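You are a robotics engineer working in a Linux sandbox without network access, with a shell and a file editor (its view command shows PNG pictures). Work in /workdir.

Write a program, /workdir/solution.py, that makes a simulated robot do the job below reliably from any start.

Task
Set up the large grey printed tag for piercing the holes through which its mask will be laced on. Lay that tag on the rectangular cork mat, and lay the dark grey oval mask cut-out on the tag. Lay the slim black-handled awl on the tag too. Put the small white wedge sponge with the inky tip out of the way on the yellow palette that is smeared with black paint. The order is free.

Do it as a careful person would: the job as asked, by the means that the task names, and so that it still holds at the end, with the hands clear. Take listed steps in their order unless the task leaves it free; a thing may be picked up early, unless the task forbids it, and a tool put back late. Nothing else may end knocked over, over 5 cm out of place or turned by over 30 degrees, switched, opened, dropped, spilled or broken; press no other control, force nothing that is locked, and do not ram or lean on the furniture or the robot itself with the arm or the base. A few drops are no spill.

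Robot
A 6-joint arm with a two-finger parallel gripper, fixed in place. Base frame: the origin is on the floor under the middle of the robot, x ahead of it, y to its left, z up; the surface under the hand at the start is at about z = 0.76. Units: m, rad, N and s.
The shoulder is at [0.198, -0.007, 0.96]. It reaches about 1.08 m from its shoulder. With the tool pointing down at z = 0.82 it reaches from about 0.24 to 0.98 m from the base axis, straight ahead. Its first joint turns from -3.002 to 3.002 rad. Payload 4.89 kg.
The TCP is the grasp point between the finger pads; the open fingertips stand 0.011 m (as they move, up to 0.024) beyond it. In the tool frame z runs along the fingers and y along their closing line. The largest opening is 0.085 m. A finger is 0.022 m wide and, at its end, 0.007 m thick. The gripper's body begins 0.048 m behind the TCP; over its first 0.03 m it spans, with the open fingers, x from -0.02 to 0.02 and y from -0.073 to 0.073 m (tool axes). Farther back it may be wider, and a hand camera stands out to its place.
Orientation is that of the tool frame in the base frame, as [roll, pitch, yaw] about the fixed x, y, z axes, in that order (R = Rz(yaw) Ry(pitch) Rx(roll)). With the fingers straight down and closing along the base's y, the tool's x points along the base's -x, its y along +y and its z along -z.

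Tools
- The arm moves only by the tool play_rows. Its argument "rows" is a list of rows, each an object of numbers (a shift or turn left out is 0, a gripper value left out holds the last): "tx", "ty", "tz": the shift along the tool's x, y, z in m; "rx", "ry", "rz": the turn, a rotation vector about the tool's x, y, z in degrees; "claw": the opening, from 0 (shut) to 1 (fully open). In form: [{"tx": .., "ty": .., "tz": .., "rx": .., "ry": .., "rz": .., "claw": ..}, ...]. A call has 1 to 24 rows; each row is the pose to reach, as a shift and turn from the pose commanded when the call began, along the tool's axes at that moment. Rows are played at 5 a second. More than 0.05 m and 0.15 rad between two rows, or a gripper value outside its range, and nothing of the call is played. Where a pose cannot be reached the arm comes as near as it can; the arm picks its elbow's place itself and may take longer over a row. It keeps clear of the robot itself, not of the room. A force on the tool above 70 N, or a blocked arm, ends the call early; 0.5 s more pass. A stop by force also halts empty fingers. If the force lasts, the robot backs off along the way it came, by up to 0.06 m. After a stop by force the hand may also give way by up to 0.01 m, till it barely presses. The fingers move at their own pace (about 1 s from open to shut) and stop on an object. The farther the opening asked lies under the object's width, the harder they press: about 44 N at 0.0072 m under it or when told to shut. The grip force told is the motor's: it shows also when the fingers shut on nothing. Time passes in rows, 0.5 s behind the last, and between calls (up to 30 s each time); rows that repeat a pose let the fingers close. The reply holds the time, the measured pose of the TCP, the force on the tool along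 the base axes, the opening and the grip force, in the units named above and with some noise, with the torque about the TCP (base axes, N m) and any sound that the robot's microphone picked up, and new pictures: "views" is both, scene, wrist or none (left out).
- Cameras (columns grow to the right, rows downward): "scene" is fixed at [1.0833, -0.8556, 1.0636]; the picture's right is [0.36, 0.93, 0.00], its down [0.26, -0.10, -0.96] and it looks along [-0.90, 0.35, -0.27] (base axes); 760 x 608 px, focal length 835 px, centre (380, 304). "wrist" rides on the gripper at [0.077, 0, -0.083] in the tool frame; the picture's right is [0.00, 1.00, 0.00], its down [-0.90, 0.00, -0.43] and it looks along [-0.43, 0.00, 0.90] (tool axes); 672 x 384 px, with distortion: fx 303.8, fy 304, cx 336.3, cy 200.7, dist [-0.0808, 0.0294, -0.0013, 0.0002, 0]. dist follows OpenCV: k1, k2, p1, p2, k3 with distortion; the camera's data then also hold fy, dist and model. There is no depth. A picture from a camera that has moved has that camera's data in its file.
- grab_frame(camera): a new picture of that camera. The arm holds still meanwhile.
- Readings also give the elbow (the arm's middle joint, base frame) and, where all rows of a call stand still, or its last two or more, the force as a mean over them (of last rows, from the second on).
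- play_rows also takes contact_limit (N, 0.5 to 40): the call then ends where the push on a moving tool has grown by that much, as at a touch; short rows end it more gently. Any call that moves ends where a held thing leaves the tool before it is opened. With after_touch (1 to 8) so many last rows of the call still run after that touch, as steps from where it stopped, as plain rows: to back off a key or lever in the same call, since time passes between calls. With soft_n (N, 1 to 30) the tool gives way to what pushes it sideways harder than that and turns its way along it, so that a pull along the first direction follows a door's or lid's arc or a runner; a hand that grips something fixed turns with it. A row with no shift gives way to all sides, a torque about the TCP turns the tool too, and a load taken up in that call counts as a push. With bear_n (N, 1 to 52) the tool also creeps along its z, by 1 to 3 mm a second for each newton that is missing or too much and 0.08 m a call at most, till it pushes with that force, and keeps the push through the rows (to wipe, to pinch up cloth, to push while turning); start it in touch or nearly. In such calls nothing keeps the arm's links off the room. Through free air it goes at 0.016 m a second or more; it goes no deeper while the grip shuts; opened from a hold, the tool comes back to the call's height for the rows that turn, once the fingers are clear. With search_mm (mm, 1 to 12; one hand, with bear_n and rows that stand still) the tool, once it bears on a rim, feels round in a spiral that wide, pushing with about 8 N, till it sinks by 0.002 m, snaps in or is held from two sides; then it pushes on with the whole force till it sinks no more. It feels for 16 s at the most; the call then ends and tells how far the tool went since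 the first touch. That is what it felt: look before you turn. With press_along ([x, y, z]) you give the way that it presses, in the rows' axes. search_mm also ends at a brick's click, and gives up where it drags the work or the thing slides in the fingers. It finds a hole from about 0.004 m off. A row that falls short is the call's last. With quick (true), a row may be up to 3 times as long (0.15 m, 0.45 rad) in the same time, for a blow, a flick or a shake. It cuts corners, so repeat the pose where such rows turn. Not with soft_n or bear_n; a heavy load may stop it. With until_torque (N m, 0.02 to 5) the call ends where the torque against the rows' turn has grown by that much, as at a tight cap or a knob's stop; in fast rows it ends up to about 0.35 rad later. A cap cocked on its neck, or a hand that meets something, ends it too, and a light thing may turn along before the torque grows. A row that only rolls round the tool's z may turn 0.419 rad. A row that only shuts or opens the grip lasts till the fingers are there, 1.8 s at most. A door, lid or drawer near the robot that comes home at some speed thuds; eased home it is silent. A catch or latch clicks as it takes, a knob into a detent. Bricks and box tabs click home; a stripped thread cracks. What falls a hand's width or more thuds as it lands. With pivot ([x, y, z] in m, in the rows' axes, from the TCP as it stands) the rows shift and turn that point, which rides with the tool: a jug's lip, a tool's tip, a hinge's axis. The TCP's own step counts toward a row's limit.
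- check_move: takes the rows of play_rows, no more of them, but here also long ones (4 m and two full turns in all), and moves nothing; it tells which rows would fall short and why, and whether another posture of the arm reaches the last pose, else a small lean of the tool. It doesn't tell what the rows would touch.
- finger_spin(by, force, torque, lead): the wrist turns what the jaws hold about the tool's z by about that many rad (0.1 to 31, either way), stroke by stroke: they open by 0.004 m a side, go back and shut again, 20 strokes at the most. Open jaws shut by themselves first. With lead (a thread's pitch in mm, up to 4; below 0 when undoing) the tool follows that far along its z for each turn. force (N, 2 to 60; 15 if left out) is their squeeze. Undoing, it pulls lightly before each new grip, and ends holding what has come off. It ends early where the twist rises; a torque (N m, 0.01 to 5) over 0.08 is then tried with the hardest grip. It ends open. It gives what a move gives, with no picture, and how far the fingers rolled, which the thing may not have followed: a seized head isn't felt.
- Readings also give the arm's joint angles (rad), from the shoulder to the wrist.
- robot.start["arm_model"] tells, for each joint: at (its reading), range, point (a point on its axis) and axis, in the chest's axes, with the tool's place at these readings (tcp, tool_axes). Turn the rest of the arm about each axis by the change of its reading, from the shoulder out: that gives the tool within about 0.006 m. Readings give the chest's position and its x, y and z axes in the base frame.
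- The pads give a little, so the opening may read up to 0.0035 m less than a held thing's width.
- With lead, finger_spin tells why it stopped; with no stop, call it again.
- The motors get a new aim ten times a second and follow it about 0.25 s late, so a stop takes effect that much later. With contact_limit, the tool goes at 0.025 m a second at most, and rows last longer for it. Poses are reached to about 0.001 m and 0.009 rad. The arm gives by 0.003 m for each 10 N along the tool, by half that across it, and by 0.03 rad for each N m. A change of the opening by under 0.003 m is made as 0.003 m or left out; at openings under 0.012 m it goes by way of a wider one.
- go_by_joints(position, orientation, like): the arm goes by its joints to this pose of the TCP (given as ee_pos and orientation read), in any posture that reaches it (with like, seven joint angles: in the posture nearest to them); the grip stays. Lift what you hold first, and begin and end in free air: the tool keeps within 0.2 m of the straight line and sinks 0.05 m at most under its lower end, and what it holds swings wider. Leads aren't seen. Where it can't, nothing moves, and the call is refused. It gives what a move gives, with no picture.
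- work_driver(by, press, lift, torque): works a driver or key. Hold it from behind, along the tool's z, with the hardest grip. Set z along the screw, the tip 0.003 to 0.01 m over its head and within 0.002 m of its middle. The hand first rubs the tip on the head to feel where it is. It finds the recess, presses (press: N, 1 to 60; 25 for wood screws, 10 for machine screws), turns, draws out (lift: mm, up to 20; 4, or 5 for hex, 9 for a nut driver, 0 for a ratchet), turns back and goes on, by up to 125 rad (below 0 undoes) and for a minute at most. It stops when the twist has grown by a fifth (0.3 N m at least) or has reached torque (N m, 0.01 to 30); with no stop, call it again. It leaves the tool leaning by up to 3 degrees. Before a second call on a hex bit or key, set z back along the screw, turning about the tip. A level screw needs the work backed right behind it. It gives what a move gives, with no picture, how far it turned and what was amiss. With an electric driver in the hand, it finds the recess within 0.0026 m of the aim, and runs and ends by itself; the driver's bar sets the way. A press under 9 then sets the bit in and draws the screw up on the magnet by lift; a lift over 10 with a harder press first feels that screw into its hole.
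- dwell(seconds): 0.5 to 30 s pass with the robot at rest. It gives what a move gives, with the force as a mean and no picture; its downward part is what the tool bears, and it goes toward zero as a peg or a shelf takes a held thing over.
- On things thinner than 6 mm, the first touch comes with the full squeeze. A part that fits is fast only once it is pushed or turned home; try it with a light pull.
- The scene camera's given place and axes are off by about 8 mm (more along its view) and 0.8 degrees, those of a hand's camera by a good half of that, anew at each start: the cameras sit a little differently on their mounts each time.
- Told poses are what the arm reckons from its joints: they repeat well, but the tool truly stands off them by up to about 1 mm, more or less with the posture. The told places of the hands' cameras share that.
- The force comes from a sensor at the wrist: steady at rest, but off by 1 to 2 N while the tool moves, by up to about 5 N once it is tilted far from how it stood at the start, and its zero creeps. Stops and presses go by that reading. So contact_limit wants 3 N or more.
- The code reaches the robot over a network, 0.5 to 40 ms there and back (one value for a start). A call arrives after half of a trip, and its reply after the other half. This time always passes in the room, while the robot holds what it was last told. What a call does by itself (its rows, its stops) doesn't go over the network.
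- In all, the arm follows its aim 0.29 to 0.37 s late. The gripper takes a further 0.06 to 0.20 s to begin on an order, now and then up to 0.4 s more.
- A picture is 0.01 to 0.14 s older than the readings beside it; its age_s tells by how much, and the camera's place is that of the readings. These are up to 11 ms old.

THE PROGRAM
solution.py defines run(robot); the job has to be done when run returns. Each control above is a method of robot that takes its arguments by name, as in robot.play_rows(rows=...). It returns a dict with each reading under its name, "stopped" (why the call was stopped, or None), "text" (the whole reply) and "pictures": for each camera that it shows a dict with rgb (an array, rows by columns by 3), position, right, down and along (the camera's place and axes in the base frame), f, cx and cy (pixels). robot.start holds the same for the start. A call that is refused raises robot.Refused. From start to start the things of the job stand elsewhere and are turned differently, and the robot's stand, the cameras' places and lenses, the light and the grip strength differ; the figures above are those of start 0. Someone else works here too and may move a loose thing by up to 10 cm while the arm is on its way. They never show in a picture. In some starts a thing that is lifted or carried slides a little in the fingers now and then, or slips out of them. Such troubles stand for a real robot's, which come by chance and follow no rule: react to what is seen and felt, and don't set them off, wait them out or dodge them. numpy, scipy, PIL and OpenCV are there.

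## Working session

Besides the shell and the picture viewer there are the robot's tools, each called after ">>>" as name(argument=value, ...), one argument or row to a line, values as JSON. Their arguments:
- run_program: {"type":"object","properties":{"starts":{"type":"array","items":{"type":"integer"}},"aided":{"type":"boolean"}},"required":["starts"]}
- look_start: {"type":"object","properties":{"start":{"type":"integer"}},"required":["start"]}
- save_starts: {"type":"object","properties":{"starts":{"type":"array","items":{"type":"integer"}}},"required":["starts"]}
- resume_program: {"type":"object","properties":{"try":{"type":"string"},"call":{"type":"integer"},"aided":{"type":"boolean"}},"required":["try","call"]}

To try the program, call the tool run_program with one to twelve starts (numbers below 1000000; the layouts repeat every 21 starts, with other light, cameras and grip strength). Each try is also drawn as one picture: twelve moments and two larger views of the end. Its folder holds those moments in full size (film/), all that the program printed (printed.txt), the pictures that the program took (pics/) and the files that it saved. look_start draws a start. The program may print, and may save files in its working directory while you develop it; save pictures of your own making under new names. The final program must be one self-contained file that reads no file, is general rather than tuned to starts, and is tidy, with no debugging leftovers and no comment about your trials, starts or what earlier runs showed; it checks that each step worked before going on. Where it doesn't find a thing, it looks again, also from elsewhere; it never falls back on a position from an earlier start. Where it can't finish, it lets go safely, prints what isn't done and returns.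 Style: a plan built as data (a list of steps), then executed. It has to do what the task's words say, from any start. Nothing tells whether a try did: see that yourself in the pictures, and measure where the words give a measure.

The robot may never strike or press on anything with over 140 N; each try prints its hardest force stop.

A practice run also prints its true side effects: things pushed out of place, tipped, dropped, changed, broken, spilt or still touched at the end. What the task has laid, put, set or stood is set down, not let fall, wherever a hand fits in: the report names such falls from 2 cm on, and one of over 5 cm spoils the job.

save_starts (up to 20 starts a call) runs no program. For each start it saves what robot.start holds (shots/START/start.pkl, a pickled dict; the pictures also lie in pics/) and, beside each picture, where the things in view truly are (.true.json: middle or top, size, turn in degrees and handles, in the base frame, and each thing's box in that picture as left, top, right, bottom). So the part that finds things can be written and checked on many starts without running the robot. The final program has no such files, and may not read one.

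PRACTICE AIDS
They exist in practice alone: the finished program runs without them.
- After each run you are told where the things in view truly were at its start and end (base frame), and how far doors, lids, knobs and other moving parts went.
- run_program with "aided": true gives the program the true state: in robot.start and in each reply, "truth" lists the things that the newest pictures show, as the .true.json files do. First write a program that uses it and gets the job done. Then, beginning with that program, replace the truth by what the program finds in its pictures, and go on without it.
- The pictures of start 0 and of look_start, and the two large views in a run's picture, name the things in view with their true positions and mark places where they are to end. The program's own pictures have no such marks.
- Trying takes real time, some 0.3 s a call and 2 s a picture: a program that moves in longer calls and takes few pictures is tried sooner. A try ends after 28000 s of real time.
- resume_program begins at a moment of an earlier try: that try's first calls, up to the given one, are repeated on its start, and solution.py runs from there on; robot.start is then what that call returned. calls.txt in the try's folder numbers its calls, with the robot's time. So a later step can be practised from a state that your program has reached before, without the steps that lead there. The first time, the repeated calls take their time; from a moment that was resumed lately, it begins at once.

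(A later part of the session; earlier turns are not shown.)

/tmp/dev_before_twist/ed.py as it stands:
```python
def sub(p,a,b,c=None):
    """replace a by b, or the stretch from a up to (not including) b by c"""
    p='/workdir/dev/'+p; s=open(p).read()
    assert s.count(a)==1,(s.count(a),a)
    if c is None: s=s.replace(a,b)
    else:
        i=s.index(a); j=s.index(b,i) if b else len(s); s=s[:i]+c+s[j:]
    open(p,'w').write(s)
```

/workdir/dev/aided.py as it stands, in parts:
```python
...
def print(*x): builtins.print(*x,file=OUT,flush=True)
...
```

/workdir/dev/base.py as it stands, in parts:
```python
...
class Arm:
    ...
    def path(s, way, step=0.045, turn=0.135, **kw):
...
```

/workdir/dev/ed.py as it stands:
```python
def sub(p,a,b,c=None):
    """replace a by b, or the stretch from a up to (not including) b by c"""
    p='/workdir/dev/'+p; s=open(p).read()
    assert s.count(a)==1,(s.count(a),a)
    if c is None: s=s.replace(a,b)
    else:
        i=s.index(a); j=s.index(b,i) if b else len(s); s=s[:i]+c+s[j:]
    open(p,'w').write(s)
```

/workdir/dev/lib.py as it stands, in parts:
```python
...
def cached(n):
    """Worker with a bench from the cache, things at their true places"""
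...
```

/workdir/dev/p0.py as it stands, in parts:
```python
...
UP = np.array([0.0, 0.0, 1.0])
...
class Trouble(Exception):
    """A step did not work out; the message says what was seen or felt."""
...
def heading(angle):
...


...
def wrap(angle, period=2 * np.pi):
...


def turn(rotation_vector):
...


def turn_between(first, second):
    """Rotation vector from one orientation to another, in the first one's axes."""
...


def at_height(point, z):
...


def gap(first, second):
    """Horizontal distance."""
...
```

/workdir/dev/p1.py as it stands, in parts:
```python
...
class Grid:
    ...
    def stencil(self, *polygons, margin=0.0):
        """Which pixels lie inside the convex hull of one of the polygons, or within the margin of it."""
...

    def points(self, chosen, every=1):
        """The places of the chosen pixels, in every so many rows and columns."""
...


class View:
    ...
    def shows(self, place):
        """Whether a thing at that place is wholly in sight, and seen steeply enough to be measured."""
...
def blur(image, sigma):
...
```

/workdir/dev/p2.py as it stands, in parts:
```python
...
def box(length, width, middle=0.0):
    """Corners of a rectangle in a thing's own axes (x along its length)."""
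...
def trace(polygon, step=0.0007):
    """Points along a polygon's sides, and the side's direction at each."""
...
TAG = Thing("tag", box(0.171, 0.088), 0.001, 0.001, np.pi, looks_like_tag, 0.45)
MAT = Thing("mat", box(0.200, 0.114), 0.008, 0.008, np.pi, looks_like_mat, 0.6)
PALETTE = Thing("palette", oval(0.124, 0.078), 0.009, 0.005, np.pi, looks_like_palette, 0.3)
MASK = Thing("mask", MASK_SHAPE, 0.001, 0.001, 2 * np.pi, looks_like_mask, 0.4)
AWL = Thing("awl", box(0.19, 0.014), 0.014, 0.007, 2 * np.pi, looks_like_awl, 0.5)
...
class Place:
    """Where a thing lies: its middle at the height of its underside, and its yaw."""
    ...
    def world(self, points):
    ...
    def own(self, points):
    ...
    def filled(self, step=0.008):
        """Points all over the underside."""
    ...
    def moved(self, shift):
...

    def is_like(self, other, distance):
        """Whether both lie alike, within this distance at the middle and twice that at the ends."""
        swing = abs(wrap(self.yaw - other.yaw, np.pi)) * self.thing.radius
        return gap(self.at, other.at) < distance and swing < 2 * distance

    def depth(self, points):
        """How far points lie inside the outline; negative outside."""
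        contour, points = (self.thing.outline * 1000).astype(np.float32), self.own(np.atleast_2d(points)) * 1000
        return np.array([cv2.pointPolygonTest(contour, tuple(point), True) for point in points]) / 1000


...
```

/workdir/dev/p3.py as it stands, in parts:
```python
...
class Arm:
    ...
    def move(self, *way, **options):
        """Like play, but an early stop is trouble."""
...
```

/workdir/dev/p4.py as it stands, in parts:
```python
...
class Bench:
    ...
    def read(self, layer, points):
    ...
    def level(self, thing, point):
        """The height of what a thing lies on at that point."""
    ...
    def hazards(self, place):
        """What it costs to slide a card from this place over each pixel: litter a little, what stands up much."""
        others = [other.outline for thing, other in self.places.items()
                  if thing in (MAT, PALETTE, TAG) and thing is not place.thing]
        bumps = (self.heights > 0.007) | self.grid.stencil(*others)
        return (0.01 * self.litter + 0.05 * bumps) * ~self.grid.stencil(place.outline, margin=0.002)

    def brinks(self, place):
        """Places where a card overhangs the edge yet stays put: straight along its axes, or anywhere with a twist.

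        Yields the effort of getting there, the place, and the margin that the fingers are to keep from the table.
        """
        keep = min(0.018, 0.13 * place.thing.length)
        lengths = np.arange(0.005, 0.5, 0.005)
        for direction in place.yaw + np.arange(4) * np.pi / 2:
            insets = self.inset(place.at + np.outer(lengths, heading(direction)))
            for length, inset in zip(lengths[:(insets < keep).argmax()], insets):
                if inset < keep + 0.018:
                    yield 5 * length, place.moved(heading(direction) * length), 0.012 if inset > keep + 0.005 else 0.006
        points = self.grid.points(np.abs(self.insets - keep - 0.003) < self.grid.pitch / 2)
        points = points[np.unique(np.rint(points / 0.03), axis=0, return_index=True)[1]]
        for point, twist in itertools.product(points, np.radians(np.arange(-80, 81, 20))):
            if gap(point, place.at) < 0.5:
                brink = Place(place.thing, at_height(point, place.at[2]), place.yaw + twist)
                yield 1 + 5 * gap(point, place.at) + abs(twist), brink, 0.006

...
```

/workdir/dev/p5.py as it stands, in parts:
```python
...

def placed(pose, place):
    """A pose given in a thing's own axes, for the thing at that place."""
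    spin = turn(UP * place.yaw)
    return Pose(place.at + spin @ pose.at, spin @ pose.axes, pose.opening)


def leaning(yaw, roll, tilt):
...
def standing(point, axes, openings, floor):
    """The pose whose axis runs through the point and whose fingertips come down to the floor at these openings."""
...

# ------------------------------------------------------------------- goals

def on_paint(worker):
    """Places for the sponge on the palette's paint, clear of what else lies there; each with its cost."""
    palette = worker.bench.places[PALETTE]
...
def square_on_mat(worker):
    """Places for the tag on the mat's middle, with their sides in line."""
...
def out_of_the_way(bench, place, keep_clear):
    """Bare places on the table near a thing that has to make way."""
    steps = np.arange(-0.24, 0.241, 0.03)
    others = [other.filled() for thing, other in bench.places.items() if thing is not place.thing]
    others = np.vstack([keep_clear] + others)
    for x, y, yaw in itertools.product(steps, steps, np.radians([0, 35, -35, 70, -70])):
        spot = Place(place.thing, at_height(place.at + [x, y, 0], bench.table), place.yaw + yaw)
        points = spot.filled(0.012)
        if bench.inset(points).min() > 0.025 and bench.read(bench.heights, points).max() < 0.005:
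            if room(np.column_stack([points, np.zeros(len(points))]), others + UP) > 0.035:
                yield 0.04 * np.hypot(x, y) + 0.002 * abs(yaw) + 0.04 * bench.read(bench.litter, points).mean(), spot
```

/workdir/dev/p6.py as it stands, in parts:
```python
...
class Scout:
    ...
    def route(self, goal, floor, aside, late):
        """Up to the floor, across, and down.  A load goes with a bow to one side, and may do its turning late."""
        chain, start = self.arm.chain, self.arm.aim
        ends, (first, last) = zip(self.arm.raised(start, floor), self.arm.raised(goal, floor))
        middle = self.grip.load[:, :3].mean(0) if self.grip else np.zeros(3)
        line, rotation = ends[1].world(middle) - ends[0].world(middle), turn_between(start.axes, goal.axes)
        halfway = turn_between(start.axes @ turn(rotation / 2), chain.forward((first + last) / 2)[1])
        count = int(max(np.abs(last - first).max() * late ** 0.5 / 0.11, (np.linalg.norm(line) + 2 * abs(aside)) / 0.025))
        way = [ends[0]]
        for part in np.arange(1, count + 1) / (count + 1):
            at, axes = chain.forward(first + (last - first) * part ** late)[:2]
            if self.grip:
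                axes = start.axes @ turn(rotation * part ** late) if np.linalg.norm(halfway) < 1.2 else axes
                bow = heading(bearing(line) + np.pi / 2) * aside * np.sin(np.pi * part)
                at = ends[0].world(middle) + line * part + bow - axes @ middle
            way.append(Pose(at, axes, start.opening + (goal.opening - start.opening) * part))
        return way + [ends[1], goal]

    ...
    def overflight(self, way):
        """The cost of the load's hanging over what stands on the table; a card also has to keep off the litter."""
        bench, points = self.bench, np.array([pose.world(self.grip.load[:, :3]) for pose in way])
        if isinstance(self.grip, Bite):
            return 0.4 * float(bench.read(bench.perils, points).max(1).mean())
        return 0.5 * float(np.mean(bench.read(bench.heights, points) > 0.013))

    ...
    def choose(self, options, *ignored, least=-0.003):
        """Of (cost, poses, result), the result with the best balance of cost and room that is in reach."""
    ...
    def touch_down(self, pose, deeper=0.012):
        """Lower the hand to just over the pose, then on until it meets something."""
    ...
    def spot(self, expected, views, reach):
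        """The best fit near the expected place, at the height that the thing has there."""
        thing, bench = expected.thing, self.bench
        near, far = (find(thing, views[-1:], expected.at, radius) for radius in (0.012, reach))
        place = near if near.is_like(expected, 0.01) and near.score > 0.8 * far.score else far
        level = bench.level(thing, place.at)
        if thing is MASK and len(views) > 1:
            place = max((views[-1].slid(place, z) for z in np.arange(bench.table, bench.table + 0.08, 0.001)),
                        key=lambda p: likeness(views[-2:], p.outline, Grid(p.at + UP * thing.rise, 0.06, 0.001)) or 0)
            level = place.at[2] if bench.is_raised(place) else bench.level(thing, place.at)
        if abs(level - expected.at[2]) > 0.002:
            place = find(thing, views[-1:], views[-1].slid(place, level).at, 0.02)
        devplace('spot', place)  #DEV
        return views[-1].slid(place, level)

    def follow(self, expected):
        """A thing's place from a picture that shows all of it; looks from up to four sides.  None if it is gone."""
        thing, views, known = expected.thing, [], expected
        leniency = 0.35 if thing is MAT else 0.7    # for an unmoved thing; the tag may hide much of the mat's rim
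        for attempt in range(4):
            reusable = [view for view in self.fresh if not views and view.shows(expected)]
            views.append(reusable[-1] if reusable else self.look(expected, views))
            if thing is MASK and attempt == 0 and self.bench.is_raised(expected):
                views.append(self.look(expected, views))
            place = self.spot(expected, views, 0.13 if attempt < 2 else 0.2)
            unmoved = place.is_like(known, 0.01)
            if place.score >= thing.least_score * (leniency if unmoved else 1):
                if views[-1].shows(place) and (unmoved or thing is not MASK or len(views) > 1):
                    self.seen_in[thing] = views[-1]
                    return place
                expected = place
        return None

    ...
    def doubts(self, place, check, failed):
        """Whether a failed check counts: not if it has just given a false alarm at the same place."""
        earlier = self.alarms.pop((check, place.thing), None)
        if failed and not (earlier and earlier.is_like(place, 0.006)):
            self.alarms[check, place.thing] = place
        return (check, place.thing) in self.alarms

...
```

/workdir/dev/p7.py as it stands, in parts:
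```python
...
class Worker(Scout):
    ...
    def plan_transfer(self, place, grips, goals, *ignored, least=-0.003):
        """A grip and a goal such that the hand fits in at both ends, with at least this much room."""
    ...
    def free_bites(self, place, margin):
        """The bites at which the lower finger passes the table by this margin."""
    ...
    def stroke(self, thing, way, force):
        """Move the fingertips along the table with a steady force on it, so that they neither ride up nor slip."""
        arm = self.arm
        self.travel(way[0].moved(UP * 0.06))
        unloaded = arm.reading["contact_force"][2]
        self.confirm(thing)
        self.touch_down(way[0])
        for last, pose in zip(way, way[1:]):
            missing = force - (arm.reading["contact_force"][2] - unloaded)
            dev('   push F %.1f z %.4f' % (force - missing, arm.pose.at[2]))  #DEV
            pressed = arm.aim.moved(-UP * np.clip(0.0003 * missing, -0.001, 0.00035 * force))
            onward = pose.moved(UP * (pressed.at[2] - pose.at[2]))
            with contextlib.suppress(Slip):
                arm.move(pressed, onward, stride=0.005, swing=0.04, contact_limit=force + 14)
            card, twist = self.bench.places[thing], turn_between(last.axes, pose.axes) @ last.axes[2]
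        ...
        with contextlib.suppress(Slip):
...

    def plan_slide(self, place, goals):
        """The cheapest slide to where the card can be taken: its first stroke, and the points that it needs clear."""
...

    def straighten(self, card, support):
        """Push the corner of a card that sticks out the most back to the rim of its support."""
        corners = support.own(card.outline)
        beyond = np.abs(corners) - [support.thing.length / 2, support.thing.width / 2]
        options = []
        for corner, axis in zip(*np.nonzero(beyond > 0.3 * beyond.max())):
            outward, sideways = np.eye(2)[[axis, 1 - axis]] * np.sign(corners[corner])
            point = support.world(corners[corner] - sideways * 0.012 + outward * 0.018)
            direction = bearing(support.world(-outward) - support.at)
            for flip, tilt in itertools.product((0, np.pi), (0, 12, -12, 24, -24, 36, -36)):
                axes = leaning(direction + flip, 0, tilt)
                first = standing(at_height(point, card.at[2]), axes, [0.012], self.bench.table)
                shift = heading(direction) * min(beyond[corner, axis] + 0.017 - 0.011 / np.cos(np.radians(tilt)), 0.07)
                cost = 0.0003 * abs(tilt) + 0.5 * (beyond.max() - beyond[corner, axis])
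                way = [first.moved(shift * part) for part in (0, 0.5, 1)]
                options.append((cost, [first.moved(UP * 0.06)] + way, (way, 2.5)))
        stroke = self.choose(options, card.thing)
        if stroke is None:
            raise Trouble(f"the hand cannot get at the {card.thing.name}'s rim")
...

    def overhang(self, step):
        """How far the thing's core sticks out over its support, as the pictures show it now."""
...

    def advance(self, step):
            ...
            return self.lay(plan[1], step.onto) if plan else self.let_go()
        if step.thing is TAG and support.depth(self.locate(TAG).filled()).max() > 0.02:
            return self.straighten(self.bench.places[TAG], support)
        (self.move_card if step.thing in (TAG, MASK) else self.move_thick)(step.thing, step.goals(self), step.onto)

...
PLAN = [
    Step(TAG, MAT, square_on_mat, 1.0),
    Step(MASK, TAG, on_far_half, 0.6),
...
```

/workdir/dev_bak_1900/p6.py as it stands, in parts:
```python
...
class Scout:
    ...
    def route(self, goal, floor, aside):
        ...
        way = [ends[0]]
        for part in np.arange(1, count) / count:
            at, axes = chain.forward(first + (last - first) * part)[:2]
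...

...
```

View /tmp/t.png

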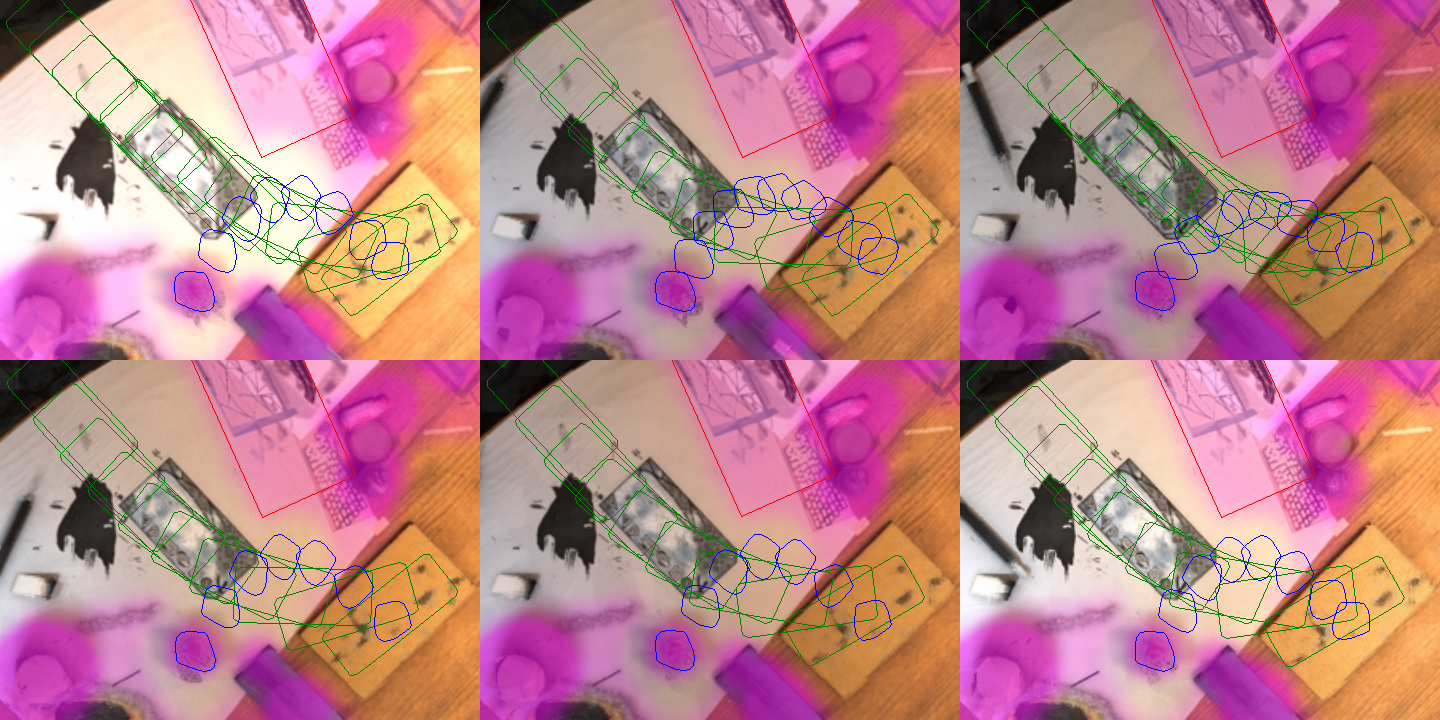

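```bash
cd /workdir && python3 - <<'E'
import sys; sys.path.insert(0,'dev')
from ed import sub
sub('p6.py','''            return 0.4 * float(bench.read(bench.perils, points).max(1).mean())
''','''            lengths = np.linalg.norm(np.diff(points, axis=0), axis=2).mean(1)
            return float(lengths @ bench.read(bench.perils, points[1:]).max(1))
''')
sub('p6.py','''        count = int(max(np.abs(last - first).max() * late ** 0.5 / 0.11, (np.linalg.norm(line) + 2 * abs(aside)) / 0.025))
''','''        length, swing = np.linalg.norm(line) + 2 * abs(aside), np.abs(last - first).max() * late ** 0.5
        count = int(max(length / 0.025, swing / 0.11)) + 1
''')
sub('p6.py','np.arange(1, count + 1) / (count + 1)','np.arange(1, count) / count')
sub('p2.py','''    def is_like(self''','''    def depth(self''','''    def distance(self, other):
        """How differently both lie: the shift of the middle, or half the swing of the ends if that is more."""
        return max(gap(self.at, other.at), abs(wrap(self.yaw - other.yaw, np.pi)) * self.thing.radius / 2)

''')
sub('p6.py','near.is_like(expected, 0.01)','near.distance(expected) < 0.01')
sub('p6.py','earlier.is_like(place, 0.006)','earlier.distance(place) < 0.006')
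sub('p6.py','''            unmoved = place.is_like(known, 0.01)''','''                    self.seen_in[thing]''','''            shift = place.distance(known)
            if place.score >= thing.least_score * np.interp(shift, [0.01, 0.025], [leniency, 1]):
                if views[-1].shows(place) and (shift < 0.01 or thing is not MASK or len(views) > 1):
''')
sub('p4.py','''        """What it costs to slide a card''','''    def brinks''','''        """What it costs to slide a card from this place over each pixel; film clings to a card that touches it."""
        others = [other.outline for thing, other in self.places.items()
                  if thing in (MAT, PALETTE, TAG) and thing is not place.thing]
        bumps = (self.heights > 0.007) | self.grid.stencil(*others)
        return (0.025 * blur(self.litter, 4) + 0.05 * bumps) * ~self.grid.stencil(place.outline, margin=0.002)

''')
sub('p5.py','0.04 * bench.read(bench.litter, points).mean(), spot','0.06 * bench.read(bench.perils, points).mean(), spot')
sub('p5.py','''

# ------------------------------------------------------------------- goals
''','''

def misfit(card, support):
    """How far a card's corners are from where they would be in the middle of its support, in line with it."""
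    return float(np.hypot(gap(card.at, support.at), card.thing.radius * wrap(card.yaw - support.yaw, np.pi)))


def shove(card, support, point, direction):
    """The fingertips push this point of a card's rim along, until they would meet the support or it has gone 8 cm.

    Yields the length of the push and the card's place, turned as a sliding plate turns.
    """
    step, tips = heading(direction) * 0.002, Place(card.thing, point, direction).world(trace(FINGERTIPS, 0.007)[0])
    for count in range(1, 41):
        if support.depth(tips + count * step).max() > -0.001:
            return
        lever = (point + count * step - card.at) * [1, 1, 0]
        twist = np.cross(lever, step)[2] / (lever @ lever + (0.75 * card.thing.radius) ** 2)
        card = Place(card.thing, card.at + step - twist * np.cross(UP, lever), card.yaw + twist)
        yield 0.002 * count, card


def shoves(card, support):
    """The pushes that bring a card farther onto its support, best first: (misfit left, point, direction, length)."""
    found, overlap = [], min(support.depth(card.outline).max(), 0.02)
    for point, side in zip(*trace(card.thing.outline, 0.018)):
        point = card.world(point)
        for direction in card.yaw + side + np.radians([90, 70, 110]):
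            ends = [(misfit(end, support), length, end) for length, end in shove(card, support, point, direction)]
            left, length, end = min(ends, key=lambda entry: entry[0], default=(np.inf, 0, card))
            if left < misfit(card, support) - 0.001 and support.depth(end.outline).max() > overlap - 0.015:
                found.append((left, point, direction, length))
    return sorted(found, key=lambda entry: entry[0])


# ------------------------------------------------------------------- goals
''')
sub('p5.py','''def placed(pose, place):''','''FINGERTIPS = box(0.022, 0.026, -0.011)    # their footprint behind a point that they push


def placed(pose, place):''')
sub('p7.py','''    def straighten(self''','''    def overhang(self''','''    def straighten(self, card, support):
        """Push a card that lies partly on its support farther on.  The fingertips touch the table only if it does."""
        bench, options = self.bench, []
        force, floor = (0, bench.table + 0.003) if support.depth(card.at)[0] > 0.006 else (2.5, bench.table)
        for left, point, direction, length in shoves(card, support)[:25]:
            track = at_height(point, card.at[2]) + np.outer(np.linspace(-0.01, length, 4), heading(direction))
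            cost = 0.4 * left + 0.01 * force * np.mean(bench.read(bench.perils, track - heading(direction) * 0.011) ** 2)
            for flip, tilt in itertools.product((0, np.pi), (0, 12, -12, 24, -24, 36, -36)):
                axes, behind = leaning(direction + flip, 0, tilt), heading(direction) * 0.011 / np.cos(np.radians(tilt))
                way = [standing(front - behind, axes, [0.012], floor) for front in track]
                options.append((cost + 0.0002 * abs(tilt), [way[0].moved(UP * 0.06)] + way, (way, force)))
        stroke = self.choose(options, card.thing, least=0.002)
        if stroke is None:
            raise Trouble(f"the hand cannot get at the {card.thing.name}'s rim")
        dev('shove', self.why, 'misfit %.3f angle %.0f length %.3f F %.1f' % (misfit(card, support), np.degrees(wrap(card.yaw - support.yaw, np.pi)), gap(stroke[0][0].at, stroke[0][-1].at), force))  #DEV
        self.stroke(card.thing, *stroke)

''')
sub('p7.py','''        self.touch_down(way[0])
''','''        if force:
            self.touch_down(way[0])
        else:
            arm.move(way[0], stride=0.005, contact_limit=6)
''')
sub('p7.py','.filled()).max() > 0.02:','.filled()).max() > 0.01:')
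E
sed -i 's/\([a-z]*\)\.is_like(\([a-z]*\),\([0-9.]*\))/\1.distance(\2)<\3/g' dev/mattest.py; grep -n is_like dev/*.py
cat > dev/shovetest.py <<'E'
exec(open('/workdir/dev/lib.py').read())
dev=lambda *a:0
r=np.random.default_rng(1); res=[]
for n in ('251','254','176'):
    w,d=cached(n); b=w.bench; m=b.places[MAT]; near=np.sign(m.own(b.places[TAG].at)[1]); end=np.sign(m.own(b.places[MASK].at)[0])
    for k in range(8):
        s=r.uniform(0,0.12); t=Place(TAG,m.world([end*r.uniform(-0.01,0.04),near*s]),m.yaw-np.radians(np.interp(s,[0,.03,.12],[0,35,65])+r.uniform(-12,12)))
        if m.depth(t.filled()).max()<0.01: continue
        c=r.uniform(0.055,0.095); log=['%.0f/%.0f'%(1000*s,np.degrees(wrap(t.yaw-m.yaw,np.pi)))]; t0=time.time()
        def stroke(thing,way,force):
            global t
            u=(way[-1].at-way[0].at)*[1,1,0]; L=np.linalg.norm(u); u/=L; p=way[0].at-way[0].axes[:,2]*(way[0].at[2]-t.at[2])/way[0].axes[2,2]+u*0.011
            for i in range(int(L/0.001)):
                p=p+u*0.001; tips=p+np.outer([-.013,-.006,.006,.013],np.cross(UP,u)); dp=t.depth(tips)
                if dp.max()>0:
                    lv=(tips[dp.argmax()]-t.at)*[1,1,0]; st=u*dp.max(); tw=np.cross(lv,st)[2]/(lv@lv+c*c)
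                    t=Place(TAG,t.at+st-tw*np.cross(UP,lv),t.yaw+tw)
        w.stroke=stroke
        for i in range(14):
            t.at[2]=b.level(TAG,t.at); b.places[TAG]=t; over=-m.depth(t.outline).min(); log.append('%.0f'%(1000*over))
            if over<0.003+0.0005*i: break
            try: w.straighten(t,m)
            except Trouble: log.append('STUCK %.0f'%np.degrees(wrap(t.yaw-m.yaw,np.pi))); break
        print(n,' '.join(log),'(%.1fs each)'%((time.time()-t0)/max(i,1)))
E
python3 dev/shovetest.py
```

```text
251 61/-37 91 30 26 23 22 20 12 8 STUCK -14 (0.2s each)
251 37/-45 72 26 26 25 22 20 20 19 10 6 (0.2s each)
251 66/-53 104 44 17 10 7 5 (0.1s each)
251 40/-33 66 15 15 13 7 STUCK -14 (0.1s each)
251 16/-12 19 4 STUCK -7 (0.1s each)
251 90/-55 128 61 8 5 STUCK -12 (0.1s each)
251 115/-64 155 83 18 2 (0.1s each)
251 19/-23 36 21 18 11 7 STUCK -13 (0.1s each)
254 75/-53 112 44 24 27 16 14 13 7 9 6 (0.2s each)
254 5/-5 5 STUCK -5 (0.1s each)
254 77/-53 115 48 6 STUCK -9 (0.1s each)
254 101/-59 140 66 26 14 16 7 6 6 (0.1s each)
254 18/-25 37 19 17 14 11 STUCK -14 (0.2s each)
254 23/-19 36 10 5 STUCK -9 (0.1s each)
254 103/-68 141 68 33 31 30 20 16 16 16 14 8 STUCK -13 (0.2s each)
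254 33/-39 64 18 14 7 7 7 7 7 7 7 (0.1s each)
176 100/-52 138 61 8 7 STUCK -14 (0.1s each)
176 97/-49 133 63 4 (0.2s each)
176 107/-63 147 77 7 5 STUCK -6 (0.1s each)
176 81/-60 120 45 41 35 8 6 6 6 (0.2s each)
176 79/-58 118 51 6 5 STUCK -12 (0.1s each)
176 100/-66 139 78 5 3 (0.1s each)
176 45/-45 79 15 11 5 STUCK -8 (0.1s each)
176 48/-35 76 3 (0.1s each)
```

```bash
cd /workdir && python3 - <<'E'
import sys; sys.path.insert(0,'dev')
from ed import sub
sub('p5.py','''FINGERTIPS = box(0.022, 0.026, -0.011)    # their footprint behind a point that they push


''','')
sub('p5.py','''def shove(card''','''# ------------------------------------------------------------------- goals''','''def shove(card, support, start, direction):
    """The fingertips' front goes from the start until it would meet the support, and turns the card as it pushes it.

    Yields the length of the push and the card's place.
    """
    ahead, tips = heading(direction), Place(card.thing, start, direction)
    front, footprint = (tips.world(trace(shape, 0.005)[0]) for shape in (box(0, 0.026), box(0.022, 0.026, -0.011)))
    for length in np.arange(0, 0.1, 0.002):
        if support.depth(footprint + ahead * length).max() > -0.001:
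            return
        depths = card.depth(front + ahead * length)
        lever, step = (front[depths.argmax()] + ahead * length - card.at) * [1, 1, 0], ahead * max(depths.max(), 0)
        twist = np.cross(lever, step)[2] / (lever @ lever + (0.75 * card.thing.radius) ** 2)
        card = Place(card.thing, card.at + step - twist * np.cross(UP, lever), card.yaw + twist)
        yield length, card


def shoves(card, support):
    """The pushes that bring a card farther onto its support, best first: (misfit left, start, direction, length)."""
    found, overlap = [], min(support.depth(card.filled()).max(), 0.02)
    for point, side in zip(*trace(box(card.thing.length + 0.026, card.thing.width + 0.026), 0.012)):
        for direction in card.yaw + side + np.radians([90, 70, 110]):
            way = shove(card, support, card.world(point), direction)
            left, length, end = min(((misfit(end, support), length, end) for length, end in way), default=(1, 0, card))
            if left < misfit(card, support) - 0.001 and support.depth(end.filled()).max() > overlap - 0.005:
                found.append((left, card.world(point), direction, length))
    return sorted(found, key=lambda entry: entry[0])


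''')
sub('p7.py','''    def straighten(self''','''    def overhang(self''','''    def plan_shove(self, card, support):
        """A stroke that pushes a card farther onto its support.  The fingertips touch the table only if it does."""
        bench, options = self.bench, []
        force, floor = (0, bench.table + 0.003) if support.depth(card.at)[0] > 0.006 else (2.5, bench.table)
        for left, start, direction, length in shoves(card, support)[:30]:
            ahead = heading(direction)
            track = start + np.outer(np.linspace(0, length, 4), ahead)
            cost = 0.4 * left + 0.01 * force * np.mean(bench.read(bench.perils, track - ahead * 0.011) ** 2)
            for flip, tilt in itertools.product((0, np.pi), (0, 12, -12, 24, -24, 36, -36)):
                axes, behind = leaning(direction + flip, 0, tilt), ahead * 0.011 / np.cos(np.radians(tilt))
                way = [standing(front - behind, axes, [0.012], floor) for front in track]
                options.append((cost + 0.0002 * abs(tilt), [way[0].moved(UP * 0.06)] + way, (way, force)))
        stroke = self.choose(options, card.thing, least=0.002)
        if stroke is None:
            raise Trouble(f"the hand cannot get at the {card.thing.name}'s rim")
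        dev('shove', self.why, 'misfit %.3f angle %.0f length %.3f F %.1f' % (misfit(card, support), np.degrees(wrap(card.yaw - support.yaw, np.pi)), gap(stroke[0][0].at, stroke[0][-1].at), force))  #DEV
        return stroke

    def straighten(self, step):
        """A card that lies only partly on its support is pushed on, a stroke at a time."""
        for _ in range(4):
            if self.overhang(step) > 0.003:
                self.stroke(step.thing, *self.plan_shove(self.bench.places[step.thing], self.bench.places[step.onto]))

''')
sub('p7.py','return self.straighten(self.bench.places[TAG], support)','return self.straighten(step)')
sub('p7.py','square_on_mat, 1.0','square_on_mat, 0.9')
s=open('dev/shovetest.py').read()
s=s.replace('w.straighten(t,m)','stroke(TAG,*w.plan_shove(t,m))').replace('m.depth(t.outline)','m.depth(t.world(TAG.outline*0.9))').replace('0.003+0.0005*i','0.003+0.001*(i//4)')
open('dev/shovetest.py','w').write(s)
E
python3 dev/shovetest.py
```

```text
251 61/-37 82 20 18 15 14 11 9 7 1 (0.4s each)
251 37/-45 63 13 10 3 2 (0.3s each)
251 66/-53 94 21 6 -2 (0.3s each)
251 40/-33 58 6 3 (0.3s each)
251 16/-12 13 -2 (0.2s each)
251 90/-55 119 46 21 16 15 14 12 12 9 7 7 2 (0.4s each)
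251 115/-64 145 80 1 (0.6s each)
251 19/-23 29 12 11 9 8 0 (0.4s each)
254 75/-53 103 32 29 22 20 19 7 9 9 9 -0 (0.6s each)
254 5/-5 -4 (0.0s each)
254 77/-53 105 27 16 8 8 9 9 9 -0 (0.6s each)
254 101/-59 130 60 -0 (0.5s each)
254 18/-25 29 10 11 11 12 12 -0 (0.6s each)
254 23/-19 29 1 (0.3s each)
254 103/-68 132 65 9 5 4 (0.4s each)
254 33/-39 55 5 -0 (0.3s each)
176 100/-52 128 48 5 6 6 -0 (0.4s each)
176 97/-49 124 53 -3 (0.5s each)
176 107/-63 137 75 12 2 (0.5s each)
176 81/-60 110 44 23 26 0 (0.5s each)
176 79/-58 108 34 -2 (0.4s each)
176 100/-66 129 72 4 -4 (0.4s each)
176 45/-45 70 10 -1 (0.3s each)
176 48/-35 67 -2 (0.3s each)
```

```bash
cd /workdir && for W in 1.7 2.5 4; do sed "s|^dev=lambda.*|dev=lambda *a:0\nmisfit=lambda card,s:float(np.hypot(gap(card.at,s.at),$W*card.thing.radius*wrap(card.yaw-s.yaw,np.pi)))|" dev/shovetest.py > /tmp/s$W.py; python3 /tmp/s$W.py > /tmp/s$W.txt; echo "W $W: $(awk '{printf "%d ",NF-5; s+=NF-5} END{print "sum",s}' /tmp/s$W.txt) stuck $(grep -c STUCK /tmp/s$W.txt)"; done
```

```text
W 1.7: 8 6 2 4 1 9 3 5 5 0 10 2 8 1 3 3 3 3 4 4 3 3 2 1 sum 93 stuck 2
W 2.5: 5 7 2 3 1 6 3 3 5 0 4 2 4 2 6 6 3 3 4 4 2 3 2 1 sum 81 stuck 3
W 4: 4 6 2 4 1 5 3 3 7 0 6 6 4 2 6 3 3 3 4 5 2 3 3 1 sum 86 stuck 9
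```

```bash
cd /workdir && cat > dev/slides.py <<'E'
exec(open('/workdir/dev/lib.py').read())
cv2.setNumThreads(1)
said=[]; dev=lambda *a:said.append(' '.join(map(str,a)))
mode=sys.argv[1]
for fn in sorted(glob.glob('/workdir/dev/cache/*.pkl')):
    n=fn[-7:-4]
    if mode=='drop' and n not in ('173','251','254'): continue
    w,d=cached(n); b=w.bench; t=b.places[TAG]; goals=list(square_on_mat(w)); K=np.array(d['T']['leaf stencil']['corners'])
    if mode=='normal':
        w.plan_slide(t,goals); print(n,said[-1][6:].split(' to ')[0],said[-1].split('twist')[1],end=' | '); continue
    edge=np.vstack([K[2]+(K[3]-K[2])*s for s in np.linspace(0,1,40)]+[K[0]+(K[3]-K[0])*s for s in np.linspace(0,1,20)])
    for off,yaw in (((0.03,-0.02),-33),((0.07,-0.045),-25),((0.11,-0.065),-15),((0.09,-0.025),0),((0.06,0.0),0)):
        p=Place(TAG,t.at+[*off,0],np.radians(yaw)); log=[]; t0=time.time(); first=-p.depth(edge).max()
        for i in range(8):
            b.places[TAG]=p
            if w.plan_transfer(p,w.free_bites(p,0.004),goals,AWL): break
            (way,force),need=w.plan_slide(p,goals); seq=[p]
            for a,c in zip(way,way[1:]):
                tw=turn_between(a.axes,c.axes)@a.axes[2]; q=seq[-1]; seq.append(Place(TAG,c.at+turn(UP*tw)@(q.at-a.at),q.yaw+tw))
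            if force<5: seq[-1]=seq[-1].moved(-(seq[-1].at-p.at)/np.linalg.norm(seq[-1].at-p.at)*0.006)
            p=seq[-1]; p.at[2]=0.76; log.append('%s%.0f'%('P' if force<5 else 'D',1000*min(-q.depth(edge).max() for q in seq[1:])))
        print(n,off,yaw,'gap %.0f:'%(1000*first),' '.join(log),'%.0fs'%(time.time()-t0))
E
(python3 dev/slides.py normal > /tmp/a.txt 2>&1 & python3 dev/slides.py drop > /tmp/b.txt 2>&1; wait); cat /tmp/a.txt; echo; cat /tmp/b.txt
```

```text
160 cost 1.0 effort 1.0 extra 0.00  0 stretches 2 F 3.5 | 166 cost 1.0 effort 1.0 extra 0.00  0 stretches 2 F 3.5 | 168 cost 1.0 effort 1.0 extra 0.00  0 stretches 2 F 3.5 | 173 cost 1.0 effort 1.0 extra 0.00  0 stretches 2 F 3.5 | 175 cost 1.0 effort 1.0 extra 0.00  0 stretches 2 F 3.5 | 176 cost 1.0 effort 1.0 extra 0.00  0 stretches 2 F 3.5 | 177 cost 1.0 effort 1.0 extra 0.00  0 stretches 2 F 3.5 | 178 cost 1.0 effort 1.0 extra 0.00  0 stretches 2 F 3.5 | 179 cost 1.0 effort 1.0 extra 0.00  0 stretches 2 F 3.5 | 180 cost 1.0 effort 1.0 extra 0.00  0 stretches 2 F 3.5 | 181 cost 1.0 effort 1.0 extra 0.00  0 stretches 2 F 3.5 | 182 cost 1.0 effort 1.0 extra 0.00  0 stretches 2 F 3.5 | 183 cost 1.0 effort 1.0 extra 0.00  0 stretches 2 F 3.5 | 185 cost 1.0 effort 1.0 extra 0.00  0 stretches 2 F 3.5 | 250 cost 1.0 effort 1.0 extra 0.00  0 stretches 2 F 3.5 | 251 cost 1.0 effort 1.0 extra 0.00  0 stretches 2 F 3.5 | 252 cost 1.0 effort 1.0 extra 0.00  0 stretches 2 F 3.5 | 253 cost 1.0 effort 1.0 extra 0.00  0 stretches 2 F 3.5 | 254 cost 1.0 effort 1.0 extra 0.00  0 stretches 2 F 3.5 | 255 cost 1.0 effort 1.0 extra 0.00  0 stretches 2 F 3.5 | 
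173 (0.03, -0.02) -33 gap 20: D12 P47 3s
173 (0.07, -0.045) -25 gap 21: D5 D15 P53 7s
173 (0.11, -0.065) -15 gap 31: D16 D13 P53 13s
173 (0.09, -0.025) 0 gap -1: D-8 D29 D21 20s
173 (0.06, 0.0) 0 gap -26: D-25 D23 D23 28s
251 (0.03, -0.02) -33 gap 19: D17 P64 5s
251 (0.07, -0.045) -25 gap 20: D16 D19 P37 13s
251 (0.11, -0.065) -15 gap 30: D10 D12 D27 20s
251 (0.09, -0.025) 0 gap -2: D0 D23 D36 31s
251 (0.06, 0.0) 0 gap -27: D-18 D42 D62 32s
254 (0.03, -0.02) -33 gap 20: P20 P79 0s
254 (0.07, -0.045) -25 gap 21: D19 D28 P64 6s
254 (0.11, -0.065) -15 gap 31: D10 D22 D84 14s
254 (0.09, -0.025) 0 gap -1: D2 D35 D49 27s
254 (0.06, 0.0) 0 gap -26: D-22 D36 D49 28s
```

```bash
cd /workdir; ls; ls dev; cmp solution.py final_057.py.bak && echo same; wc -l dev/p*.py; cat build.sh
```

```text
build.sh
dev
dev_bak_0730
dev_bak_1430
dev_bak_1545
dev_bak_1900
final_048.py.bak
final_057.py.bak
pics
runs
shots
solution.py
start0
tab.py
after.py
aided.py
base.py
benches.py
brief.py
cache
carry.py
ed.py
faint.py
hooks.py
lib.py
litter.py
matset.py
mattest.py
ortho.py
p0.py
p1.py
p2.py
p3.py
p4.py
p5.py
p6.py
p7.py
sheet.py
shovetest.py
slides.py
slidetest.py
somestart.pkl
story.py
sum.sh
tail.py
track.py
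same
   62 dev/p0.py
  206 dev/p1.py
  250 dev/p2.py
  194 dev/p3.py
  152 dev/p4.py
  253 dev/p5.py
  284 dev/p6.py
  358 dev/p7.py
 1759 total
#!/bin/bash
cd /workdir
if [ "$1" = final ]; then cat dev/p[0-7].py | grep -v '#DEV' > solution.py; else
 cat dev/p[0-7].py dev/tail.py > solution.py
 if [ -n "$1" ]; then (echo "SEED=0"; cat dev/hooks.py; echo "$1") >> solution.py; fi
fi
python3 -m py_compile solution.py && wc -l solution.py; rm -rf __pycache__
```

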